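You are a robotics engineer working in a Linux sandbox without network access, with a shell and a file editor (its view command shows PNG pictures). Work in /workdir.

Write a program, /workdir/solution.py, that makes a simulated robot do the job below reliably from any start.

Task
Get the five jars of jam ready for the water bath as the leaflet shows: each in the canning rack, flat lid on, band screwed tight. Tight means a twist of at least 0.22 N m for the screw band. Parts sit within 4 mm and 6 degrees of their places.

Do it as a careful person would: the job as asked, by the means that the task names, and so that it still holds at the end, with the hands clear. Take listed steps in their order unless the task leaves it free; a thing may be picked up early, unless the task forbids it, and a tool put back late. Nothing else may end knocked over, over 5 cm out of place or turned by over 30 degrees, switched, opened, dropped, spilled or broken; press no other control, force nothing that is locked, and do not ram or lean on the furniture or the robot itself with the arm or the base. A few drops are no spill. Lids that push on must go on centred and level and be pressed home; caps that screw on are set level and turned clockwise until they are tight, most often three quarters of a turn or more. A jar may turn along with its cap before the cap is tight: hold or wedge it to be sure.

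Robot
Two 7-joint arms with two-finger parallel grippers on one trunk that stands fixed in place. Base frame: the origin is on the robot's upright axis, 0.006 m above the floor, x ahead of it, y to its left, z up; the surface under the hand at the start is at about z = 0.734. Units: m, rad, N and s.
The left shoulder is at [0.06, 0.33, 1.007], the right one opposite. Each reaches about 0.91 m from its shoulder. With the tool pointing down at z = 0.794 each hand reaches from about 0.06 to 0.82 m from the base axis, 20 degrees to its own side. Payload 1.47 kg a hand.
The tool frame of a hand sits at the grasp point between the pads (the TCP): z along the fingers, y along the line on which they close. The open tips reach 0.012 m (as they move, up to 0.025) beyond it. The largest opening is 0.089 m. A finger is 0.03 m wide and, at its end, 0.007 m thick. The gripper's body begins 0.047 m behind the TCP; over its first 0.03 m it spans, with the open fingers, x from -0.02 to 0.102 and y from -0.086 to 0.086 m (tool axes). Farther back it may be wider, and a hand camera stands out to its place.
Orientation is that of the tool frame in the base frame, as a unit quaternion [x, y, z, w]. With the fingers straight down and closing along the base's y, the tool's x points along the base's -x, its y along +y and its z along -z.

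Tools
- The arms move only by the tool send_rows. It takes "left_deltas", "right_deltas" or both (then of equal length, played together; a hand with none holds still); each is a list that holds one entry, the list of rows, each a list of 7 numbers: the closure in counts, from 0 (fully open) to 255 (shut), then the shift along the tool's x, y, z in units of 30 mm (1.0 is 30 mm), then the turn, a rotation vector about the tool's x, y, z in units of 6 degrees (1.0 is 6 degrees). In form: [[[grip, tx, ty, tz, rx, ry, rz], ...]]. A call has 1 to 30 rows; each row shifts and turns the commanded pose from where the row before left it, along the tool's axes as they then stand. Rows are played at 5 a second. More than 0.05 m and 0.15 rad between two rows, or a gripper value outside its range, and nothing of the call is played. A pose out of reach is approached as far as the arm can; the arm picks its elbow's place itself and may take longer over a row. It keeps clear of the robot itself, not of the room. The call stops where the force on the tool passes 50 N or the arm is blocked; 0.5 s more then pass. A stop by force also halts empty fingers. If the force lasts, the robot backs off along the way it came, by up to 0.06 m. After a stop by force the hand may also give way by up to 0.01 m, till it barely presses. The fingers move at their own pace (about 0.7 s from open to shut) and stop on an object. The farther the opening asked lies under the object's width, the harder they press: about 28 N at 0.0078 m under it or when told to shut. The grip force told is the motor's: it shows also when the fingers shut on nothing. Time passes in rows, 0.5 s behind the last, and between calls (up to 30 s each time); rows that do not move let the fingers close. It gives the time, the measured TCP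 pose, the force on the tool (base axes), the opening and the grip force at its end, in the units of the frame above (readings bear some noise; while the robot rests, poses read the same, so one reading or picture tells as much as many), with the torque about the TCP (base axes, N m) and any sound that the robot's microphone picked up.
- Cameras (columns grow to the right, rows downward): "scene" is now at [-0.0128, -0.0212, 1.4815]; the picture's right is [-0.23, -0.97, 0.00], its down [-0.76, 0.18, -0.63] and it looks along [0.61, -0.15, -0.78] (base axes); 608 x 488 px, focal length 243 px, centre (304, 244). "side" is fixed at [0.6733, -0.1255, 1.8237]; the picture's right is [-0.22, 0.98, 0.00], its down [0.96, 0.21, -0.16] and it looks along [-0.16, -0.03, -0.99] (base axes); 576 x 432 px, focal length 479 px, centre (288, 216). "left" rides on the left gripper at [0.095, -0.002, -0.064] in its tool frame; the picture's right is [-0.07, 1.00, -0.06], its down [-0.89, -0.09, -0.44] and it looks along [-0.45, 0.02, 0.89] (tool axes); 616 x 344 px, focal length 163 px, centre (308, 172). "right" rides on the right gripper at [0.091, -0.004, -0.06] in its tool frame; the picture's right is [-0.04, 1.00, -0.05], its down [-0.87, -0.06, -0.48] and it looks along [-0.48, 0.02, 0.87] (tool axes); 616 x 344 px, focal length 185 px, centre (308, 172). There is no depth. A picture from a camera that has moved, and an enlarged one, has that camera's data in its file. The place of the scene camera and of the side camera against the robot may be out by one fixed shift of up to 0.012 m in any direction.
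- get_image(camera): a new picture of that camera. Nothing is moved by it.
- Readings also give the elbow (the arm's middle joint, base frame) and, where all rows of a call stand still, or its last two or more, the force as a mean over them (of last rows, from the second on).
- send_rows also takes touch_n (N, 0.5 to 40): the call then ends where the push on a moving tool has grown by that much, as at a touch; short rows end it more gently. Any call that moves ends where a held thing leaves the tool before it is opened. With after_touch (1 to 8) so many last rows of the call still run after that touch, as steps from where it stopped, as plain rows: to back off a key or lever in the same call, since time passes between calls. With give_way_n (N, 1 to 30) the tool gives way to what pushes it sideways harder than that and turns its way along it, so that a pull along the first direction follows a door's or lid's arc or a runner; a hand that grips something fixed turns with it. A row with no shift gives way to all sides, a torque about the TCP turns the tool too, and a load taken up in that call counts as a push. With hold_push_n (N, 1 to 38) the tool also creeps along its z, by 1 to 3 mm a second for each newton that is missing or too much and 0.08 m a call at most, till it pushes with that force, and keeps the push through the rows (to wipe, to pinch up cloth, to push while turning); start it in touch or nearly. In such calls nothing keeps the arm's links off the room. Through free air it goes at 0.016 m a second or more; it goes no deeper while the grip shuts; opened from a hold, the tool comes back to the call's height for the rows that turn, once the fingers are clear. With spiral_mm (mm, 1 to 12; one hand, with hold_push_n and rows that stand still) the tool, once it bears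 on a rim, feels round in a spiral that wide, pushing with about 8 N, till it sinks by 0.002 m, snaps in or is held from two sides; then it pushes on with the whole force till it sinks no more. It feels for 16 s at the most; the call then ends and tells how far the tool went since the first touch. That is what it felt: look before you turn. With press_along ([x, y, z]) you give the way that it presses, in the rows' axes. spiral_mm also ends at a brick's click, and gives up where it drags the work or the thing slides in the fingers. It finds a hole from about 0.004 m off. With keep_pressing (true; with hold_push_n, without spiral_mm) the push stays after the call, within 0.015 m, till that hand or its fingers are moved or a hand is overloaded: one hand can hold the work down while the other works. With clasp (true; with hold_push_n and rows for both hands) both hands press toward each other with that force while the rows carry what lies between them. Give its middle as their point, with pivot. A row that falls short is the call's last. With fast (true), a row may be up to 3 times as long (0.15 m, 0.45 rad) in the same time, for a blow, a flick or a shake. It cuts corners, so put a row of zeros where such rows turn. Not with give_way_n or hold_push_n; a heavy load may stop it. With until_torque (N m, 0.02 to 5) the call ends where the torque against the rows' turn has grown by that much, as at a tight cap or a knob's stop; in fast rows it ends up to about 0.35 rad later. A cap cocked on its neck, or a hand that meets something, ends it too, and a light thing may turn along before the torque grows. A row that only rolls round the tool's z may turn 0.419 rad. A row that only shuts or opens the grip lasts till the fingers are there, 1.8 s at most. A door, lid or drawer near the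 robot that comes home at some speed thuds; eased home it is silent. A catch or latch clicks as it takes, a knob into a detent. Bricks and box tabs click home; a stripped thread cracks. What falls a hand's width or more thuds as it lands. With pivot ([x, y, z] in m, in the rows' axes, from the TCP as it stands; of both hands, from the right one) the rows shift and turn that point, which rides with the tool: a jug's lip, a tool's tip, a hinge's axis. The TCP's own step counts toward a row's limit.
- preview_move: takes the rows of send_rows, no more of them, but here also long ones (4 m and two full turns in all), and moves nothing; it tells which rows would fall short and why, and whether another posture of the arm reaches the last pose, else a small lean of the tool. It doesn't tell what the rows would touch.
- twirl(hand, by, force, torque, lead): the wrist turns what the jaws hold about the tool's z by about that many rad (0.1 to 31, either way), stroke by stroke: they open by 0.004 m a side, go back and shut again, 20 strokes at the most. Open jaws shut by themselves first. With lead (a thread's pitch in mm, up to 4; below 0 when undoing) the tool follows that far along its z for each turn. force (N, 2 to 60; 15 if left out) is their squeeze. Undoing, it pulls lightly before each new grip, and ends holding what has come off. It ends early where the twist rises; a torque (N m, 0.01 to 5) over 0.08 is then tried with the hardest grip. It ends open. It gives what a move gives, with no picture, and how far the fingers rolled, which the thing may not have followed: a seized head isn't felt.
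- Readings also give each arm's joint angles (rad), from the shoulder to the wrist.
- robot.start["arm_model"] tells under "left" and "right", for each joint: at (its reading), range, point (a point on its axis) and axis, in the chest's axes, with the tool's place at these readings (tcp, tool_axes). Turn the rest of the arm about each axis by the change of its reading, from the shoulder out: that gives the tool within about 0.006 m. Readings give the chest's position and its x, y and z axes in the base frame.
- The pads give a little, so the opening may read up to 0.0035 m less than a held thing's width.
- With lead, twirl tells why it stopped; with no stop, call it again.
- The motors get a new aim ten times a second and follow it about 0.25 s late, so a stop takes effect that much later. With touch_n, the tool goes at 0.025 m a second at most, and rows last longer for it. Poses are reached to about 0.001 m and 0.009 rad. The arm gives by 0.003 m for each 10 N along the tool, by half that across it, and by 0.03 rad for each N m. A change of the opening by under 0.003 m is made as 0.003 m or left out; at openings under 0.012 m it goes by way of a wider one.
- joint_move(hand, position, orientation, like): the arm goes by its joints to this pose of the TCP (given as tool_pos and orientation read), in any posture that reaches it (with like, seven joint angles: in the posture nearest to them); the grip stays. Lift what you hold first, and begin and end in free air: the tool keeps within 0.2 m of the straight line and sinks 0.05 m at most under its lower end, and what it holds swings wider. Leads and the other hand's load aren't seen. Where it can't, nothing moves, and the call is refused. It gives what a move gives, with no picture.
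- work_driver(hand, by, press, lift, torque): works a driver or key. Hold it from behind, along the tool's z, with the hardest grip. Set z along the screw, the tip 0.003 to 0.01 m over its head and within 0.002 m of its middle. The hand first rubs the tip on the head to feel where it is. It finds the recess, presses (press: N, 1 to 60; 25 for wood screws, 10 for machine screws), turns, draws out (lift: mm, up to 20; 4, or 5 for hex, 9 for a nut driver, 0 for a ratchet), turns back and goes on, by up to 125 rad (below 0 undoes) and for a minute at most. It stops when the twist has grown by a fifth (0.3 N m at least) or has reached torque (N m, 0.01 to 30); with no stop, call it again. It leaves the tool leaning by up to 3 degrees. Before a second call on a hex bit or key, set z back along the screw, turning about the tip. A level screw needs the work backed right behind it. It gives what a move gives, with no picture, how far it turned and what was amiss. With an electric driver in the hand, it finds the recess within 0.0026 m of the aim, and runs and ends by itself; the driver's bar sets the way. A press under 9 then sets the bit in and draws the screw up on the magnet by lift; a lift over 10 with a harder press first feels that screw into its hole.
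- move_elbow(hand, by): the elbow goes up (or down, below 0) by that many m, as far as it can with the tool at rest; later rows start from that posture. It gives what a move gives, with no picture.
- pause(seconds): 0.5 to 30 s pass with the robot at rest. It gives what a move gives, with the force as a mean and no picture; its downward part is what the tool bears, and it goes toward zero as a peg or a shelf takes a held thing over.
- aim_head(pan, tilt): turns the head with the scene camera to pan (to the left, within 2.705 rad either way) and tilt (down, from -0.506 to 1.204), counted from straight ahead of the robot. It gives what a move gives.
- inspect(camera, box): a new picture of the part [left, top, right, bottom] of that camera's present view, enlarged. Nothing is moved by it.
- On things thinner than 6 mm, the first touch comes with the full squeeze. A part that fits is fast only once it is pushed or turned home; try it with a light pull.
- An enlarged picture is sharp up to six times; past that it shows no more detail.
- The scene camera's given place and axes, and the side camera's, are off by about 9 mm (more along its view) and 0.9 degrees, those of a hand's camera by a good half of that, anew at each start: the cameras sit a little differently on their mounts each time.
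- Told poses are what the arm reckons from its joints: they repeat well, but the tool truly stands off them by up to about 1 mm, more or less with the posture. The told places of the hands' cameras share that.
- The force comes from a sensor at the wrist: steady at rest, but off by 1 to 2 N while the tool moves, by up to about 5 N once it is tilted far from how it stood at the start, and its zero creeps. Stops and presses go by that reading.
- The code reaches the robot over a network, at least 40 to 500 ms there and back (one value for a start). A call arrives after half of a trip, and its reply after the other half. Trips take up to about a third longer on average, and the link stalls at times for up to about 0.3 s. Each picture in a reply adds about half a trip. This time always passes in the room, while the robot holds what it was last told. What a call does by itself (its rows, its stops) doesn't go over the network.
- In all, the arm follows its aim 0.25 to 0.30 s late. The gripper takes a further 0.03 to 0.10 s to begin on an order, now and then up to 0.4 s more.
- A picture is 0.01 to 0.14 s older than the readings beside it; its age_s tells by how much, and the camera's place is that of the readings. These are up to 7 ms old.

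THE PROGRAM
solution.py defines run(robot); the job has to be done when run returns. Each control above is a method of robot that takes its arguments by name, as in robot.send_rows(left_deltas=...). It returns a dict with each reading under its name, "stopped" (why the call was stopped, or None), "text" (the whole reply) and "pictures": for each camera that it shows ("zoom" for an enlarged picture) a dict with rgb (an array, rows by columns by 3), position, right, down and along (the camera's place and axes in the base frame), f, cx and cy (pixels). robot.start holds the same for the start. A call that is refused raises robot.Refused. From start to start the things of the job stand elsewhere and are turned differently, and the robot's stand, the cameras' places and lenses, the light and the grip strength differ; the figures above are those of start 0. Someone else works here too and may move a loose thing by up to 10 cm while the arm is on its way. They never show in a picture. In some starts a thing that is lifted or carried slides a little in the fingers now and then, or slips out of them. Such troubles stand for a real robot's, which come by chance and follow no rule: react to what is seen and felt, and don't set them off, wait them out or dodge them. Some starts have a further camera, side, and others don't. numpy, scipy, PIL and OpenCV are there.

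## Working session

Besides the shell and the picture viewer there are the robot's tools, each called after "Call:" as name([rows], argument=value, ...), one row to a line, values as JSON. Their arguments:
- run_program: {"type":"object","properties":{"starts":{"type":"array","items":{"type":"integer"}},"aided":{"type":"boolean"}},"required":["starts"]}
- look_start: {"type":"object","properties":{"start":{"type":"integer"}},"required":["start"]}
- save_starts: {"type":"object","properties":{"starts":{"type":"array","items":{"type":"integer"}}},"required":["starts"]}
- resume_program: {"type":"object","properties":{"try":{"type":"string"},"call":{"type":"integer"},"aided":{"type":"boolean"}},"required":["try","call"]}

Start 0 reads:
time: 0.0
left_tool_pos: [0.4628, 0.0073, 1.0558]
left_orientation: [0.0, 1.0, 0.0, 0.0]
left_contact_force: [0.0, 0.0, 0.0]
left_torque: [0.0, 0.0, 0.0]
left_opening: 0.0888
left_grip_force: 0.1
left_joint angles: [0.478, 0.131, 0.215, 1.632, -0.028, 1.382, -2.445]
left_elbow: [0.1339, 0.2791, 1.2911]
right_tool_pos: [0.4384, -0.4284, 1.0702]
right_orientation: [-0.001, 1.0, -0.001, 0.0]
right_contact_force: [0.0, 0.0, 0.0]
right_torque: [0.0, 0.0, 0.0]
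right_opening: 0.0888
right_grip_force: 0.1
right_joint angles: [-1.194, -0.442, 0.754, 2.04, 0.298, 1.44, 2.611]
right_elbow: [0.0601, -0.2329, 1.288]
chest position: [-0.0002, -0.0002, 1.0071]
chest axes: [[1.0, 0.0004, 0.0], [-0.0004, 1.0, 0.0], [0.0, 0.0, 1.0]]
head pan, tilt: [-0.234, 0.89]
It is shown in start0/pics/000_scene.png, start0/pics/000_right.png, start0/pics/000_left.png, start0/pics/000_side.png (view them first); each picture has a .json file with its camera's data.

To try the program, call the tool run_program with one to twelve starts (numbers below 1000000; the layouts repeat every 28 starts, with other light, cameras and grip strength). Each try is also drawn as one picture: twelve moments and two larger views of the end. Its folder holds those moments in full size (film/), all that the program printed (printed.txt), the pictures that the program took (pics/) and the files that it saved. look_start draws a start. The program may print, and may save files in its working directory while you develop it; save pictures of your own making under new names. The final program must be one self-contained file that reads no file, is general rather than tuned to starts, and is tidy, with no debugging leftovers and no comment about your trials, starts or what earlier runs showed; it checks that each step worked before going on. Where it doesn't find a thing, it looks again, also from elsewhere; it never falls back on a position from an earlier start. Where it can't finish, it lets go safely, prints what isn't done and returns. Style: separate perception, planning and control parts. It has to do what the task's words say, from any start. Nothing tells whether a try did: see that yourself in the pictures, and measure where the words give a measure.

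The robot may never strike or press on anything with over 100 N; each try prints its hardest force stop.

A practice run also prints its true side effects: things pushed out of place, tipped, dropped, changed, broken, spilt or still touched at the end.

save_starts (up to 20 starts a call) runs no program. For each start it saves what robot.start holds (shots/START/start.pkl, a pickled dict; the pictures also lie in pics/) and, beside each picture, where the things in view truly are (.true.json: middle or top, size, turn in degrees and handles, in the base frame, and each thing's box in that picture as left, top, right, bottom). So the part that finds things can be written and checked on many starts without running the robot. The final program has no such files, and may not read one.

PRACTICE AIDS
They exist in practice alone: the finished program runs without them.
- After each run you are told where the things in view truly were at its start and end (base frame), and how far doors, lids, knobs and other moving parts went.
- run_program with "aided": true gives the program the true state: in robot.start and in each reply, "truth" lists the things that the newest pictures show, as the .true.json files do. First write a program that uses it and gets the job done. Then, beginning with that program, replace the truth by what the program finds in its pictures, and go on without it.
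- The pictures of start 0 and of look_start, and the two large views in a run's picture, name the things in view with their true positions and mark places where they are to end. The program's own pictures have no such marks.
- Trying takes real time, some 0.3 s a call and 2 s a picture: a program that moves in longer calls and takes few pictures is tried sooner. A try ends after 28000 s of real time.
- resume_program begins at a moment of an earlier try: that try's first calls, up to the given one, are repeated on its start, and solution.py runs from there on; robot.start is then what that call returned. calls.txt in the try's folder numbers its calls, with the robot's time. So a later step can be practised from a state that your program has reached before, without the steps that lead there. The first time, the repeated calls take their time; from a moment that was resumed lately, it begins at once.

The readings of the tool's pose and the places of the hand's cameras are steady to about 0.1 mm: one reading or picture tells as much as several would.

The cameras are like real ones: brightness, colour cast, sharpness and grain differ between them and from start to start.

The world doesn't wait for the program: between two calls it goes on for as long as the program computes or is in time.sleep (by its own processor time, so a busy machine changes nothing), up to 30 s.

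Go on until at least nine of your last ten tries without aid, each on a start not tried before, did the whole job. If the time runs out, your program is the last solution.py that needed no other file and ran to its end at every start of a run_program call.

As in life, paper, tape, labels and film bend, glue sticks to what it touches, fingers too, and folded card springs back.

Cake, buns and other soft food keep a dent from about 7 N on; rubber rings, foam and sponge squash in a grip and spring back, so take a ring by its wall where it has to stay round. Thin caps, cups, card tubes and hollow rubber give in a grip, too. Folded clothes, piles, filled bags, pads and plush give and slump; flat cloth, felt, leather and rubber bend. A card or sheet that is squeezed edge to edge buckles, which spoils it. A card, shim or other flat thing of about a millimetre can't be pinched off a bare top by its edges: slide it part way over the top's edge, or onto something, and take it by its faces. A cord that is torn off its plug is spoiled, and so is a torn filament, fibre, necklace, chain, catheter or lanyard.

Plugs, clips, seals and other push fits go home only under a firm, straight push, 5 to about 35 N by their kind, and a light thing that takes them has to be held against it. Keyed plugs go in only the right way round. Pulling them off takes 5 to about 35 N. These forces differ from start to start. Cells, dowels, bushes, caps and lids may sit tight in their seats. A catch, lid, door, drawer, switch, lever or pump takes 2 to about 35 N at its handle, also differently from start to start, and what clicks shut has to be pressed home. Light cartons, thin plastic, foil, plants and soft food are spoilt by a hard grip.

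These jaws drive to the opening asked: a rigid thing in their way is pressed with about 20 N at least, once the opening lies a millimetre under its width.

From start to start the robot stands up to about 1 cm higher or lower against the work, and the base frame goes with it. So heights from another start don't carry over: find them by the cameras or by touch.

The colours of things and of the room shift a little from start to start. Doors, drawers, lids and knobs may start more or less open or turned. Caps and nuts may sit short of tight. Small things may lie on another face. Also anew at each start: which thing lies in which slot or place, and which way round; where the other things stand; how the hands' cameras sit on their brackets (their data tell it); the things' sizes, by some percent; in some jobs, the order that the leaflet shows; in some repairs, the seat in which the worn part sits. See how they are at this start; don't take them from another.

```bash
cd /workdir && ls -laR . | head -50 && cat start0/pics/*.json; nproc; free -g; python3 -c "import cv2, scipy, numpy; print(cv2.__version__, scipy.__version__, numpy.__version__)"; pip list 2>/dev/null
```

```text
.:
total 16
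drwxr-xr-x  4 agent agent 4096 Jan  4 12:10 .
drwxr-xr-x 22 root  root  4096 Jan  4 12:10 ..
drwxr-xr-x  2 agent agent 4096 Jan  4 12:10 pics
drwxr-xr-x  3 agent agent 4096 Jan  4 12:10 start0

./pics:
total 8
drwxr-xr-x 2 agent agent 4096 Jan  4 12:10 .
drwxr-xr-x 4 agent agent 4096 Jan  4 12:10 ..

./start0:
total 12
drwxr-xr-x 3 agent agent 4096 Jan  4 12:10 .
drwxr-xr-x 4 agent agent 4096 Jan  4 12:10 ..
drwxr-xr-x 2 agent agent 4096 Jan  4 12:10 pics

./start0/pics:
total 1452
drwxr-xr-x 2 agent agent   4096 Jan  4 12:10 .
drwxr-xr-x 3 agent agent   4096 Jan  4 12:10 ..
-rw-r--r-- 1 agent agent    196 Jan  1  1970 000_left.json
-rw-r--r-- 1 agent agent 334169 Jan  1  1970 000_left.png
-rw-r--r-- 1 agent agent    196 Jan  1  1970 000_right.json
-rw-r--r-- 1 agent agent 298544 Jan  1  1970 000_right.png
-rw-r--r-- 1 agent agent    201 Jan  1  1970 000_scene.json
-rw-r--r-- 1 agent agent 453883 Jan  1  1970 000_scene.png
-rw-r--r-- 1 agent agent    197 Jan  1  1970 000_side.json
-rw-r--r-- 1 agent agent 370123 Jan  1  1970 000_side.png
{"position": [0.3688, 0.0043, 1.1202], "right": [0.074, 0.9953, 0.0623], "down": [0.891, -0.0941, 0.4441], "along": [0.4479, 0.0226, -0.8938], "f": 163.2, "cx": 308.0, "cy": 172.0, "age_s": 0.085}{"position": [0.3461, -0.4315, 1.13], "right": [0.0363, 0.9983, 0.0468], "down": [0.8739, -0.0544, 0.483], "along": [0.4847, 0.0233, -0.8744], "f": 184.8, "cx": 308.0, "cy": 172.0, "age_s": 0.081}{"position": [-0.0128, -0.0212, 1.4815], "right": [-0.2313, -0.9729, 0.0], "down": [-0.7557, 0.1797, -0.6298], "along": [0.6127, -0.1457, -0.7768], "f": 243.1, "cx": 304.0, "cy": 244.0, "age_s": 0.088}{"position": [0.6733, -0.1255, 1.8237], "right": [-0.2176, 0.976, 0.0], "down": [0.9636, 0.2149, -0.159], "along": [-0.1552, -0.0346, -0.9873], "f": 478.7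, "cx": 288.0, "cy": 216.0, "age_s": 0.096}2
               total        used        free      shared  buff/cache   available
Mem:               3           0           3           0           0           3
Swap:              0           0           0
4.12.0 1.16.1 2.3.5
```

View /workdir/start0/pics/000_scene.png

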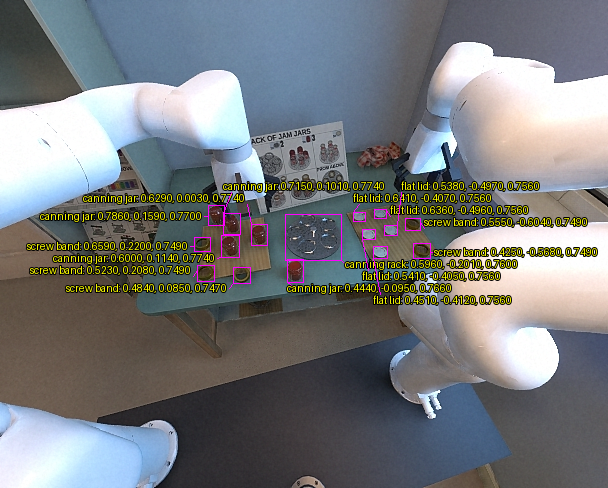

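View /workdir/start0/pics/000_right.png

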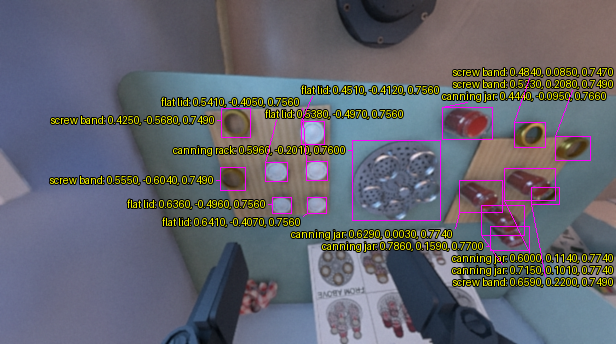

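View /workdir/start0/pics/000_left.png

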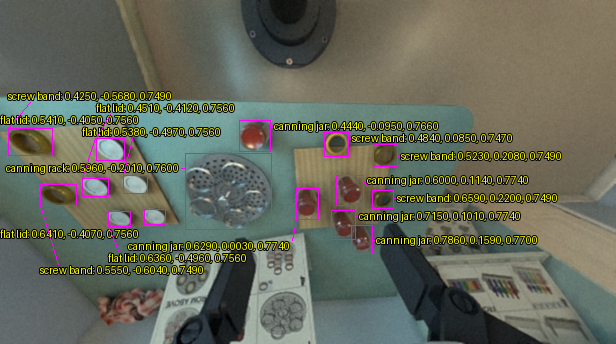

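View /workdir/start0/pics/000_side.png

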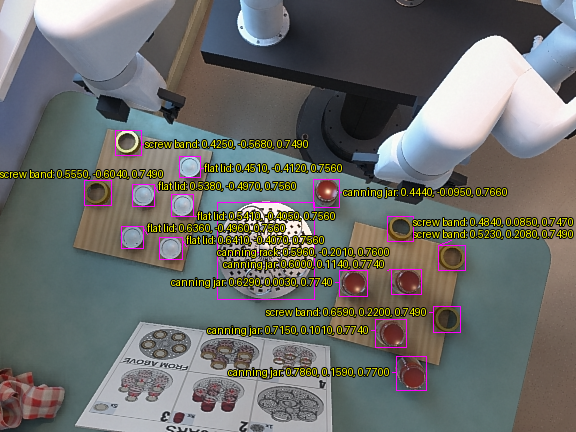

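Call:
save_starts(starts=[0,1,2,3,4,5,6,7,8,9,10,11,12,13])

```text
shots/0: start.pkl, pics/000_scene.true.json, pics/000_right.true.json, pics/000_left.true.json, pics/000_side.true.json
shots/1: start.pkl, pics/000_scene.true.json, pics/000_right.true.json, pics/000_left.true.json, pics/000_side.true.json
shots/2: start.pkl, pics/000_scene.true.json, pics/000_right.true.json, pics/000_left.true.json, pics/000_side.true.json
shots/3: start.pkl, pics/000_scene.true.json, pics/000_right.true.json, pics/000_left.true.json, pics/000_side.true.json
shots/4: start.pkl, pics/000_scene.true.json, pics/000_right.true.json, pics/000_left.true.json, pics/000_side.true.json
shots/5: start.pkl, pics/000_scene.true.json, pics/000_right.true.json, pics/000_left.true.json, pics/000_side.true.json
shots/6: start.pkl, pics/000_scene.true.json, pics/000_right.true.json, pics/000_left.true.json, pics/000_side.true.json
shots/7: start.pkl, pics/000_scene.true.json, pics/000_right.true.json, pics/000_left.true.json, pics/000_side.true.json
shots/8: start.pkl, pics/000_scene.true.json, pics/000_right.true.json, pics/000_left.true.json, pics/000_side.true.json
shots/9: start.pkl, pics/000_scene.true.json, pics/000_right.true.json, pics/000_left.true.json, pics/000_side.true.json
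shots/10: start.pkl, pics/000_scene.true.json, pics/000_right.true.json, pics/000_left.true.json, pics/000_side.true.json
shots/11: start.pkl, pics/000_scene.true.json, pics/000_right.true.json, pics/000_left.true.json, pics/000_side.true.json
shots/12: start.pkl, pics/000_scene.true.json, pics/000_right.true.json, pics/000_left.true.json, pics/000_side.true.json
shots/13: start.pkl, pics/000_scene.true.json, pics/000_right.true.json, pics/000_left.true.json, pics/000_side.true.json
```

Call:
look_start(start=1)

```text
time: 0.0
left_tool_pos: [0.43, 0.2596, 1.0505]
left_orientation: [0.0, 1.0, 0.0, 0.0]
left_contact_force: [0.0, 0.0, 0.0]
left_torque: [0.0, 0.0, 0.0]
left_opening: 0.0889
left_grip_force: 0.0
left_joint angles: [1.232, -0.56, -0.812, 2.129, -0.4, 1.431, -2.58]
left_elbow: [0.054, 0.461, 1.2739]
right_tool_pos: [0.4255, -0.1821, 1.0698]
right_orientation: [0.0, 1.0, 0.0, 0.0]
right_contact_force: [0.0, 0.0, 0.0]
right_torque: [0.0, 0.0, 0.0]
right_opening: 0.0889
right_grip_force: 0.1
right_joint angles: [1.145, -0.37, -0.628, 2.037, -0.216, 1.412, -2.559]
right_elbow: [0.0612, -0.4029, 1.296]
chest position: [-0.0, -0.0001, 1.007]
chest axes: [[1.0, 0.0004, 0.0], [-0.0004, 1.0, 0.0], [0.0, 0.0, 1.0]]
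head pan, tilt: [0.012, 0.946]
pictures: runs/002_start1/pics/000_scene.png, runs/002_start1/pics/000_right.png, runs/002_start1/pics/000_left.png, runs/002_start1/pics/000_side.png
```

```bash
cd /workdir && cat shots/0/pics/000_side.true.json; echo; python3 -c "
import pickle
d=pickle.load(open('shots/0/start.pkl','rb'))
for k,v in d.items():
    if k=='pictures':
        for c,p in v.items(): print(c,{a:(b if a!='rgb' else (b.shape,b.dtype)) for a,b in p.items()})
    else: print(repr(k),repr(v))
"
```

```text
{"time_s": 0.0, "things": [{"name": "canning rack", "centre": [0.596, -0.201, 0.76], "size": [0.219, 0.219, 0.053], "yaw": -87.0, "tilt": 0, "foot_top_z": [0.734, 0.786], "box": [217, 202, 314, 299]}, {"name": "canning jar", "centre": [0.786, 0.159, 0.77], "size": [0.055, 0.055, 0.065], "yaw": 74.0, "tilt": 10, "foot_top_z": [0.732, 0.807], "box": [396, 356, 426, 390]}, {"name": "flat lid", "centre": [0.641, -0.407, 0.756], "size": [0.049, 0.049, 0.004], "yaw": -82.0, "tilt": 0, "foot_top_z": [0.754, 0.758], "box": [159, 237, 182, 259]}, {"name": "canning jar", "centre": [0.629, 0.003, 0.774], "size": [0.055, 0.055, 0.065], "yaw": -155.0, "tilt": 0, "foot_top_z": [0.742, 0.806], "box": [339, 270, 367, 296]}, {"name": "flat lid", "centre": [0.636, -0.496, 0.756], "size": [0.049, 0.049, 0.004], "yaw": 123.0, "tilt": 0, "foot_top_z": [0.754, 0.758], "box": [121, 226, 143, 248]}, {"name": "canning jar", "centre": [0.6, 0.114, 0.774], "size": [0.055, 0.055, 0.065], "yaw": -48.0, "tilt": 0, "foot_top_z": [0.742, 0.806], "box": [391, 269, 421, 294]}, {"name": "flat lid", "centre": [0.541, -0.405, 0.756], "size": [0.049, 0.049, 0.004], "yaw": -88.0, "tilt": 0, "foot_top_z": [0.754, 0.758], "box": [171, 194, 193, 216]}, {"name": "canning jar", "centre": [0.715, 0.101,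 0.774], "size": [0.055, 0.055, 0.065], "yaw": 56.0, "tilt": 0, "foot_top_z": [0.742, 0.806], "box": [375, 319, 406, 347]}, {"name": "flat lid", "centre": [0.538, -0.497, 0.756], "size": [0.049, 0.049, 0.004], "yaw": -112.0, "tilt": 0, "foot_top_z": [0.754, 0.758], "box": [132, 184, 154, 206]}, {"name": "canning jar", "centre": [0.444, -0.095, 0.766], "size": [0.055, 0.055, 0.065], "yaw": -56.0, "tilt": 0, "foot_top_z": [0.734, 0.798], "box": [313, 179, 339, 207]}, {"name": "flat lid", "centre": [0.451, -0.412, 0.756], "size": [0.049, 0.049, 0.004], "yaw": -119.0, "tilt": 0, "foot_top_z": [0.754, 0.758], "box": [179, 156, 200, 177]}, {"name": "screw band", "centre": [0.659, 0.22, 0.749], "size": [0.056, 0.056, 0.015], "yaw": 131.0, "tilt": 0, "foot_top_z": [0.742, 0.756], "box": [433, 306, 460, 332]}, {"name": "screw band", "centre": [0.523, 0.208, 0.749], "size": [0.056, 0.056, 0.015], "yaw": 38.0, "tilt": 0, "foot_top_z": [0.742, 0.756], "box": [438, 245, 465, 270]}, {"name": "screw band", "centre": [0.484, 0.085, 0.747], "size": [0.056, 0.056, 0.015], "yaw": 79.0, "tilt": 13, "foot_top_z": [0.733, 0.762], "box": [387, 216, 413, 241]}, {"name": "screw band", "centre": [0.555, -0.604, 0.749], "size": [0.056, 0.056, 0.015], "yaw": 20.0, "tilt": 0, "foot_top_z": [0.742, 0.756], "box": [84, 180, 111, 205]}, {"name": "screw band", "centre": [0.425, -0.568, 0.749], "size": [0.056, 0.056, 0.015], "yaw": 88.0, "tilt": 0, "foot_top_z": [0.742, 0.756], "box": [115, 130, 141, 155]}]}
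'stopped' None
'text' 'time: 0.0\nleft_tool_pos: [0.4628, 0.0073, 1.0558]\nleft_orientation: [0.0, 1.0, 0.0, 0.0]\nleft_contact_force: [0.0, 0.0, 0.0]\nleft_torque: [0.0, 0.0, 0.0]\nleft_opening: 0.0888\nleft_grip_force: 0.1\nleft_joint angles: [0.478, 0.131, 0.215, 1.632, -0.028, 1.382, -2.445]\nleft_elbow: [0.1339, 0.2791, 1.2911]\nright_tool_pos: [0.4384, -0.4284, 1.0702]\nright_orientation: [-0.001, 1.0, -0.001, 0.0]\nright_contact_force: [0.0, 0.0, 0.0]\nright_torque: [0.0, 0.0, 0.0]\nright_opening: 0.0888\nright_grip_force: 0.1\nright_joint angles: [-1.194, -0.442, 0.754, 2.04, 0.298, 1.44, 2.611]\nright_elbow: [0.0601, -0.2329, 1.288]\nchest position: [-0.0002, -0.0002, 1.0071]\nchest axes: [[1.0, 0.0004, 0.0], [-0.0004, 1.0, 0.0], [0.0, 0.0, 1.0]]\nhead pan, tilt: [-0.234, 0.89]'
'time' 0.0
'left_tool_pos' [0.4628, 0.0073, 1.0558]
'left_orientation' [0.0, 1.0, 0.0, 0.0]
'left_contact_force' [0.0, 0.0, 0.0]
'left_torque' [0.0, 0.0, 0.0]
'left_opening' 0.0888
'left_grip_force' 0.1
'left_joint angles' [0.478, 0.131, 0.215, 1.632, -0.028, 1.382, -2.445]
'left_elbow' [0.1339, 0.2791, 1.2911]
'right_tool_pos' [0.4384, -0.4284, 1.0702]
'right_orientation' [-0.001, 1.0, -0.001, 0.0]
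'right_contact_force' [0.0, 0.0, 0.0]
'right_torque' [0.0, 0.0, 0.0]
'right_opening' 0.0888
'right_grip_force' 0.1
'right_joint angles' [-1.194, -0.442, 0.754, 2.04, 0.298, 1.44, 2.611]
'right_elbow' [0.0601, -0.2329, 1.288]
'chest position' [-0.0002, -0.0002, 1.0071]
'chest axes' [[1.0, 0.0004, 0.0], [-0.0004, 1.0, 0.0], [0.0, 0.0, 1.0]]
'head pan, tilt' [-0.234, 0.89]
scene {'position': array([-0.0128, -0.0212,  1.4815]), 'right': array([-0.2313, -0.9729,  0.    ]), 'down': array([-0.7557,  0.1797, -0.6298]), 'along': array([ 0.6127, -0.1457, -0.7768]), 'f': 243.1, 'cx': 304.0, 'cy': 244.0, 'age_s': 0.088, 'rgb': ((488, 608, 3), dtype('uint8'))}
right {'position': array([ 0.3461, -0.4315,  1.13  ]), 'right': array([0.0363, 0.9983, 0.0468]), 'down': array([ 0.8739, -0.0544,  0.483 ]), 'along': array([ 0.4847,  0.0233, -0.8744]), 'f': 184.8, 'cx': 308.0, 'cy': 172.0, 'age_s': 0.081, 'rgb': ((344, 616, 3), dtype('uint8'))}
left {'position': array([0.3688, 0.0043, 1.1202]), 'right': array([0.074 , 0.9953, 0.0623]), 'down': array([ 0.891 , -0.0941,  0.4441]), 'along': array([ 0.4479,  0.0226, -0.8938]), 'f': 163.2, 'cx': 308.0, 'cy': 172.0, 'age_s': 0.085, 'rgb': ((344, 616, 3), dtype('uint8'))}
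side {'position': array([ 0.6733, -0.1255,  1.8237]), 'right': array([-0.2176,  0.976 ,  0.    ]), 'down': array([ 0.9636,  0.2149, -0.159 ]), 'along': array([-0.1552, -0.0346, -0.9873]), 'f': 478.7, 'cx': 288.0, 'cy': 216.0, 'age_s': 0.096, 'rgb': ((432, 576, 3), dtype('uint8'))}
'arm_model' {'left': {'at': [0.47839, 0.13055, 0.21433, 1.63188, -0.02845, 1.3823, -2.44521], 'range': [[-3.05433, 3.05433], [-2.02458, 2.05949], [-3.05433, 3.05433], [-0.05236, 3.15905], [-3.05433, 3.05433], [-1.65806, 3.10669], [-3.05433, 3.05433]], 'point': [[0.06, 0.33, 0.0], [0.06, 0.33, 0.0], [0.0938, 0.3124, 0.2905], [0.1339, 0.2791, 0.2838], [0.4045, 0.0557, 0.2958], [0.4045, 0.0557, 0.2958], [0.4628, 0.007, 0.1988]], 'axis': [[0.0, 0.0, -1.0], [0.4604, 0.8877, 0.0], [-0.1155, 0.0599, -0.9915], [0.6371, 0.7703, -0.0277], [-0.7536, 0.63, 0.1874], [0.6414, 0.7672, 0.0002], [-0.0001, -0.0002, 1.0]], 'slides': [False, False, False, False, False, False, False], 'tcp': [0.4628, 0.007, 0.049], 'tool_axes': [[-1.0, -0.0001, -0.0001], [-0.0001, 1.0, 0.0002], [0.0001, 0.0002, -1.0]]}, 'right': {'at': [-1.19433, -0.44122, 0.75381, 2.03959, 0.29775, 1.43902, 2.61031], 'range': [[-3.05433, 3.05433], [-2.02458, 2.05949], [-3.05433, 3.05433], [-0.05236, 3.15905], [-3.05433, 3.05433], [-1.65806, 3.10669], [-3.05433, 3.05433]], 'point': [[0.06, -0.33, 0.0], [0.06, -0.33, 0.0], [0.014, -0.2136, 0.2649], [0.0601, -0.2326, 0.2813], [0.3729, -0.3898, 0.3099], [0.3729, -0.3898, 0.3099], [0.4384, -0.4284, 0.213]], 'axis': [[0.0, 0.0, 1.0], [0.93, 0.3676, 0.0], [-0.157, 0.3972, 0.9042], [0.4506, 0.8435, -0.2923], [0.8549, -0.502, -0.1307], [0.5062, 0.8624, -0.0015], [-0.0002, -0.0017, -1.0]], 'slides': [False, False, False, False, False, False, False], 'tcp': [0.4384, -0.4286, 0.0632], 'tool_axes': [[-1.0, -0.0006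, 0.0002], [-0.0006, 1.0, -0.0017], [-0.0002, -0.0017, -1.0]]}}
```

Call:
save_starts(starts=[14,15,16,17])

```text
shots/14: start.pkl, pics/000_scene.true.json, pics/000_right.true.json, pics/000_left.true.json, pics/000_side.true.json
shots/15: start.pkl, pics/000_scene.true.json, pics/000_right.true.json, pics/000_left.true.json, pics/000_side.true.json
shots/16: start.pkl, pics/000_scene.true.json, pics/000_right.true.json, pics/000_left.true.json, pics/000_side.true.json
shots/17: start.pkl, pics/000_scene.true.json, pics/000_right.true.json, pics/000_left.true.json, pics/000_side.true.json
```

View /workdir/runs/002_start1/pics/000_side.png

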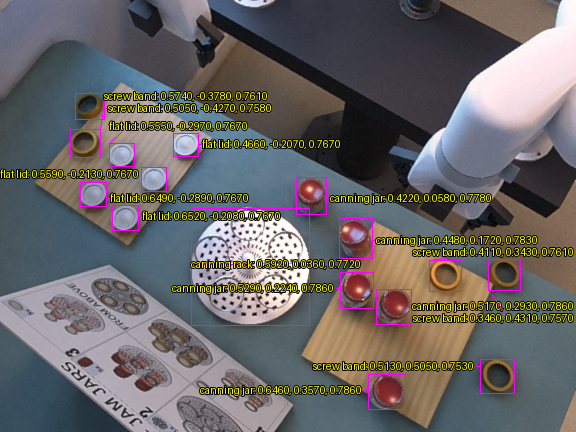

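View /workdir/runs/002_start1/pics/000_scene.png

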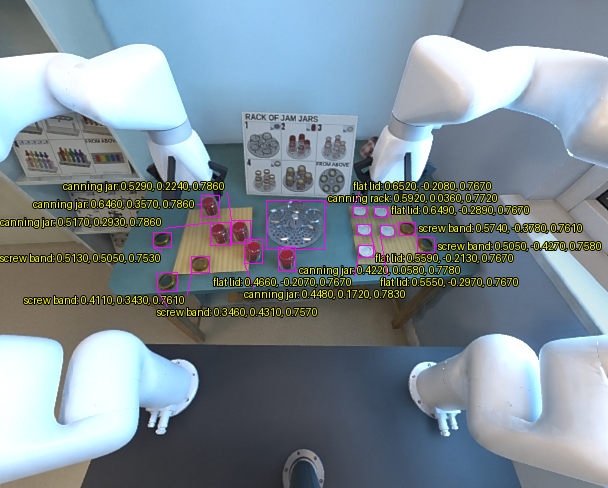

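```bash
cd /workdir && cat > solution.py <<'EOF'
def run(robot):
    for cam, box in [("scene",[235,105,365,205]),("scene",[255,190,335,260]),("scene",[345,195,445,270]),("scene",[190,190,300,280]),("side",[185,205,315,330]),("side",[60,85,210,240]),("scene",[145,220,225,300])]:
        r = robot.inspect(camera=cam, box=box)
        print(r["text"])
        print({k:(v if k!='rgb' else v.shape) for k,v in r["pictures"]["zoom"].items()})
        print(list(r.keys()))
    print([m for m in dir(robot) if not m.startswith('_')])
EOF
```

```text
(no output)
```

Call:
run_program(starts=[1], aided=true)

```text
start 1: the program ran to its end; ended at 2 s after 7 calls; force stops 0; side effects: none; picture: runs/004_start1/film.png
truly, at the start (base frame, m): canning rack middle [0.592, 0.036, 0.772], turned -89.0 degrees; canning jar middle [0.646, 0.357, 0.786], turned 42.0 degrees; flat lid middle [0.652, -0.208, 0.767], turned 78.0 degrees; canning jar middle [0.529, 0.224, 0.786], turned -161.0 degrees; flat lid middle [0.649, -0.289, 0.767], turned -99.0 degrees; canning jar middle [0.517, 0.293, 0.786], turned 138.0 degrees; flat lid middle [0.559, -0.213, 0.767], turned -62.0 degrees; canning jar middle [0.422, 0.058, 0.778], turned -65.0 degrees; flat lid middle [0.555, -0.297, 0.767], turned -76.0 degrees; canning jar middle [0.448, 0.172, 0.783], turned -130.0 degrees; flat lid middle [0.466, -0.207, 0.767], turned -125.0 degrees; screw band middle [0.513, 0.505, 0.753], turned -97.0 degrees; screw band middle [0.411, 0.343, 0.761], turned -126.0 degrees; screw band middle [0.346, 0.431, 0.757], turned 16.0 degrees; screw band middle [0.505, -0.427, 0.758], turned 38.0 degrees; screw band middle [0.574, -0.378, 0.761], turned 62.0 degrees
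truly, at the end (base frame, m): canning rack middle [0.592, 0.036, 0.772], turned -89.0 degrees; canning jar middle [0.646, 0.357, 0.786], turned 42.0 degrees; flat lid middle [0.652, -0.208, 0.767], turned 78.0 degrees; canning jar middle [0.529, 0.224, 0.786], turned -161.0 degrees; flat lid middle [0.649, -0.289, 0.767], turned -99.0 degrees; canning jar middle [0.517, 0.293, 0.786], turned 138.0 degrees; flat lid middle [0.559, -0.213, 0.767], turned -62.0 degrees; canning jar middle [0.422, 0.058, 0.778], turned -65.0 degrees; flat lid middle [0.555, -0.297, 0.767], turned -76.0 degrees; canning jar middle [0.448, 0.172, 0.783], turned -130.0 degrees; flat lid middle [0.466, -0.207, 0.767], turned -125.0 degrees; screw band middle [0.513, 0.505, 0.753], turned -97.0 degrees; screw band middle [0.411, 0.343, 0.761], turned -126.0 degrees; screw band middle [0.346, 0.431, 0.757], turned 16.0 degrees; screw band middle [0.505, -0.427, 0.758], turned 38.0 degrees; screw band middle [0.574, -0.378, 0.761], turned 62.0 degrees
s; it has an f, cx and cy of its own', 'truth', 'pictures']
6.97 times; it has an f, cx and cy of its own
{'position': array([-1.4600e-02,  1.1000e-03,  1.4765e+00]), 'right': array([ 0.0121, -0.9999,  0.    ]), 'down': array([-0.8111, -0.0098, -0.5849]), 'along': array([ 0.5848,  0.0071, -0.8111]), 'f': 1737.1, 'cx': 366.7, 'cy': 376.5, 'age_s': 0.048, 'rgb': (488, 608, 3)}
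['stopped', 'text', '6.97 times; it has an f, cx and cy of its own', 'truth', 'pictures']
6.08 times; it has an f, cx and cy of its own
{'position': array([-1.4600e-02,  1.1000e-03,  1.4765e+00]), 'right': array([ 0.0121, -0.9999,  0.    ]), 'down': array([-0.8111, -0.0098, -0.5849]), 'along': array([ 0.5848,  0.0071, -0.8111]), 'f': 1515.0, 'cx': -249.3, 'cy': 313.9, 'age_s': 0.043, 'rgb': (488, 608, 3)}
['stopped', 'text', '6.08 times; it has an f, cx and cy of its own', 'truth', 'pictures']
5.42 times; it has an f, cx and cy of its own
{'position': array([-1.4600e-02,  1.1000e-03,  1.4765e+00]), 'right': array([ 0.0121, -0.9999,  0.    ]), 'down': array([-0.8111, -0.0098, -0.5849]), 'along': array([ 0.5848,  0.0071, -0.8111]), 'f': 1351.1, 'cx': 623.9, 'cy': 292.8, 'age_s': 0.034, 'rgb': (488, 608, 3)}
['stopped', 'text', '5.42 times; it has an f, cx and cy of its own', 'truth', 'pictures']
3.46 times; it has an f, cx and cy of its own
{'position': array([0.7781, 0.26  , 1.803 ]), 'right': array([-0.5644,  0.8255,  0.    ]), 'down': array([ 0.7789,  0.5326, -0.3312]), 'along': array([-0.2734, -0.1869, -0.9436]), 'f': 2001.3, 'cx': 419.3, 'cy': 38.0, 'age_s': 0.047, 'rgb': (432, 576, 3)}
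['stopped', 'text', '3.46 times; it has an f, cx and cy of its own', 'truth', 'pictures']
2.79 times; it has an f, cx and cy of its own
{'position': array([0.7781, 0.26  , 1.803 ]), 'right': array([-0.5644,  0.8255,  0.    ]), 'down': array([ 0.7789,  0.5326, -0.3312]), 'along': array([-0.2734, -0.1869, -0.9436]), 'f': 1614.0, 'cx': 714.4, 'cy': 365.1, 'age_s': 0.025, 'rgb': (432, 576, 3)}
['stopped', 'text', '2.79 times; it has an f, cx and cy of its own', 'truth', 'pictures']
6.10 times; it has an f, cx and cy of its own
{'position': array([-1.4600e-02,  1.1000e-03,  1.4765e+00]), 'right': array([ 0.0121, -0.9999,  0.    ]), 'down': array([-0.8111, -0.0098, -0.5849]), 'along': array([ 0.5848,  0.0071, -0.8111]), 'f': 1520.0, 'cx': 1029.9, 'cy': 146.4, 'age_s': 0.026, 'rgb': (488, 608, 3)}
['stopped', 'text', '6.10 times; it has an f, cx and cy of its own', 'truth', 'pictures']
['Refused', 'start']
```

```bash
cd /workdir && ls -R runs/004_start1 && cat runs/004_start1/calls.txt
```

```text
runs/004_start1:
calls.txt
film
film.png
pics
printed.txt
solution.py

runs/004_start1/film:
00_0s.png
01_0s.png
02_0s.png
03_0s.png
04_0s.png
05_0s.png
06_2s.png
07_2s.png
08_2s.png
09_2s.png
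10_2s.png
11_2s.png

runs/004_start1/pics:
000_left.json
000_left.png
000_right.json
000_right.png
000_scene.json
000_scene.png
000_side.json
000_side.png
001_zoom.json
001_zoom.png
002_zoom.json
002_zoom.png
003_zoom.json
003_zoom.png
004_zoom.json
004_zoom.png
005_zoom.json
005_zoom.png
006_zoom.json
006_zoom.png
007_zoom.json
007_zoom.png
1 0.1 s inspect
2 0.5 s inspect
3 0.8 s inspect
4 1.2 s inspect
5 1.5 s inspect
6 1.9 s inspect
7 2.2 s inspect
```

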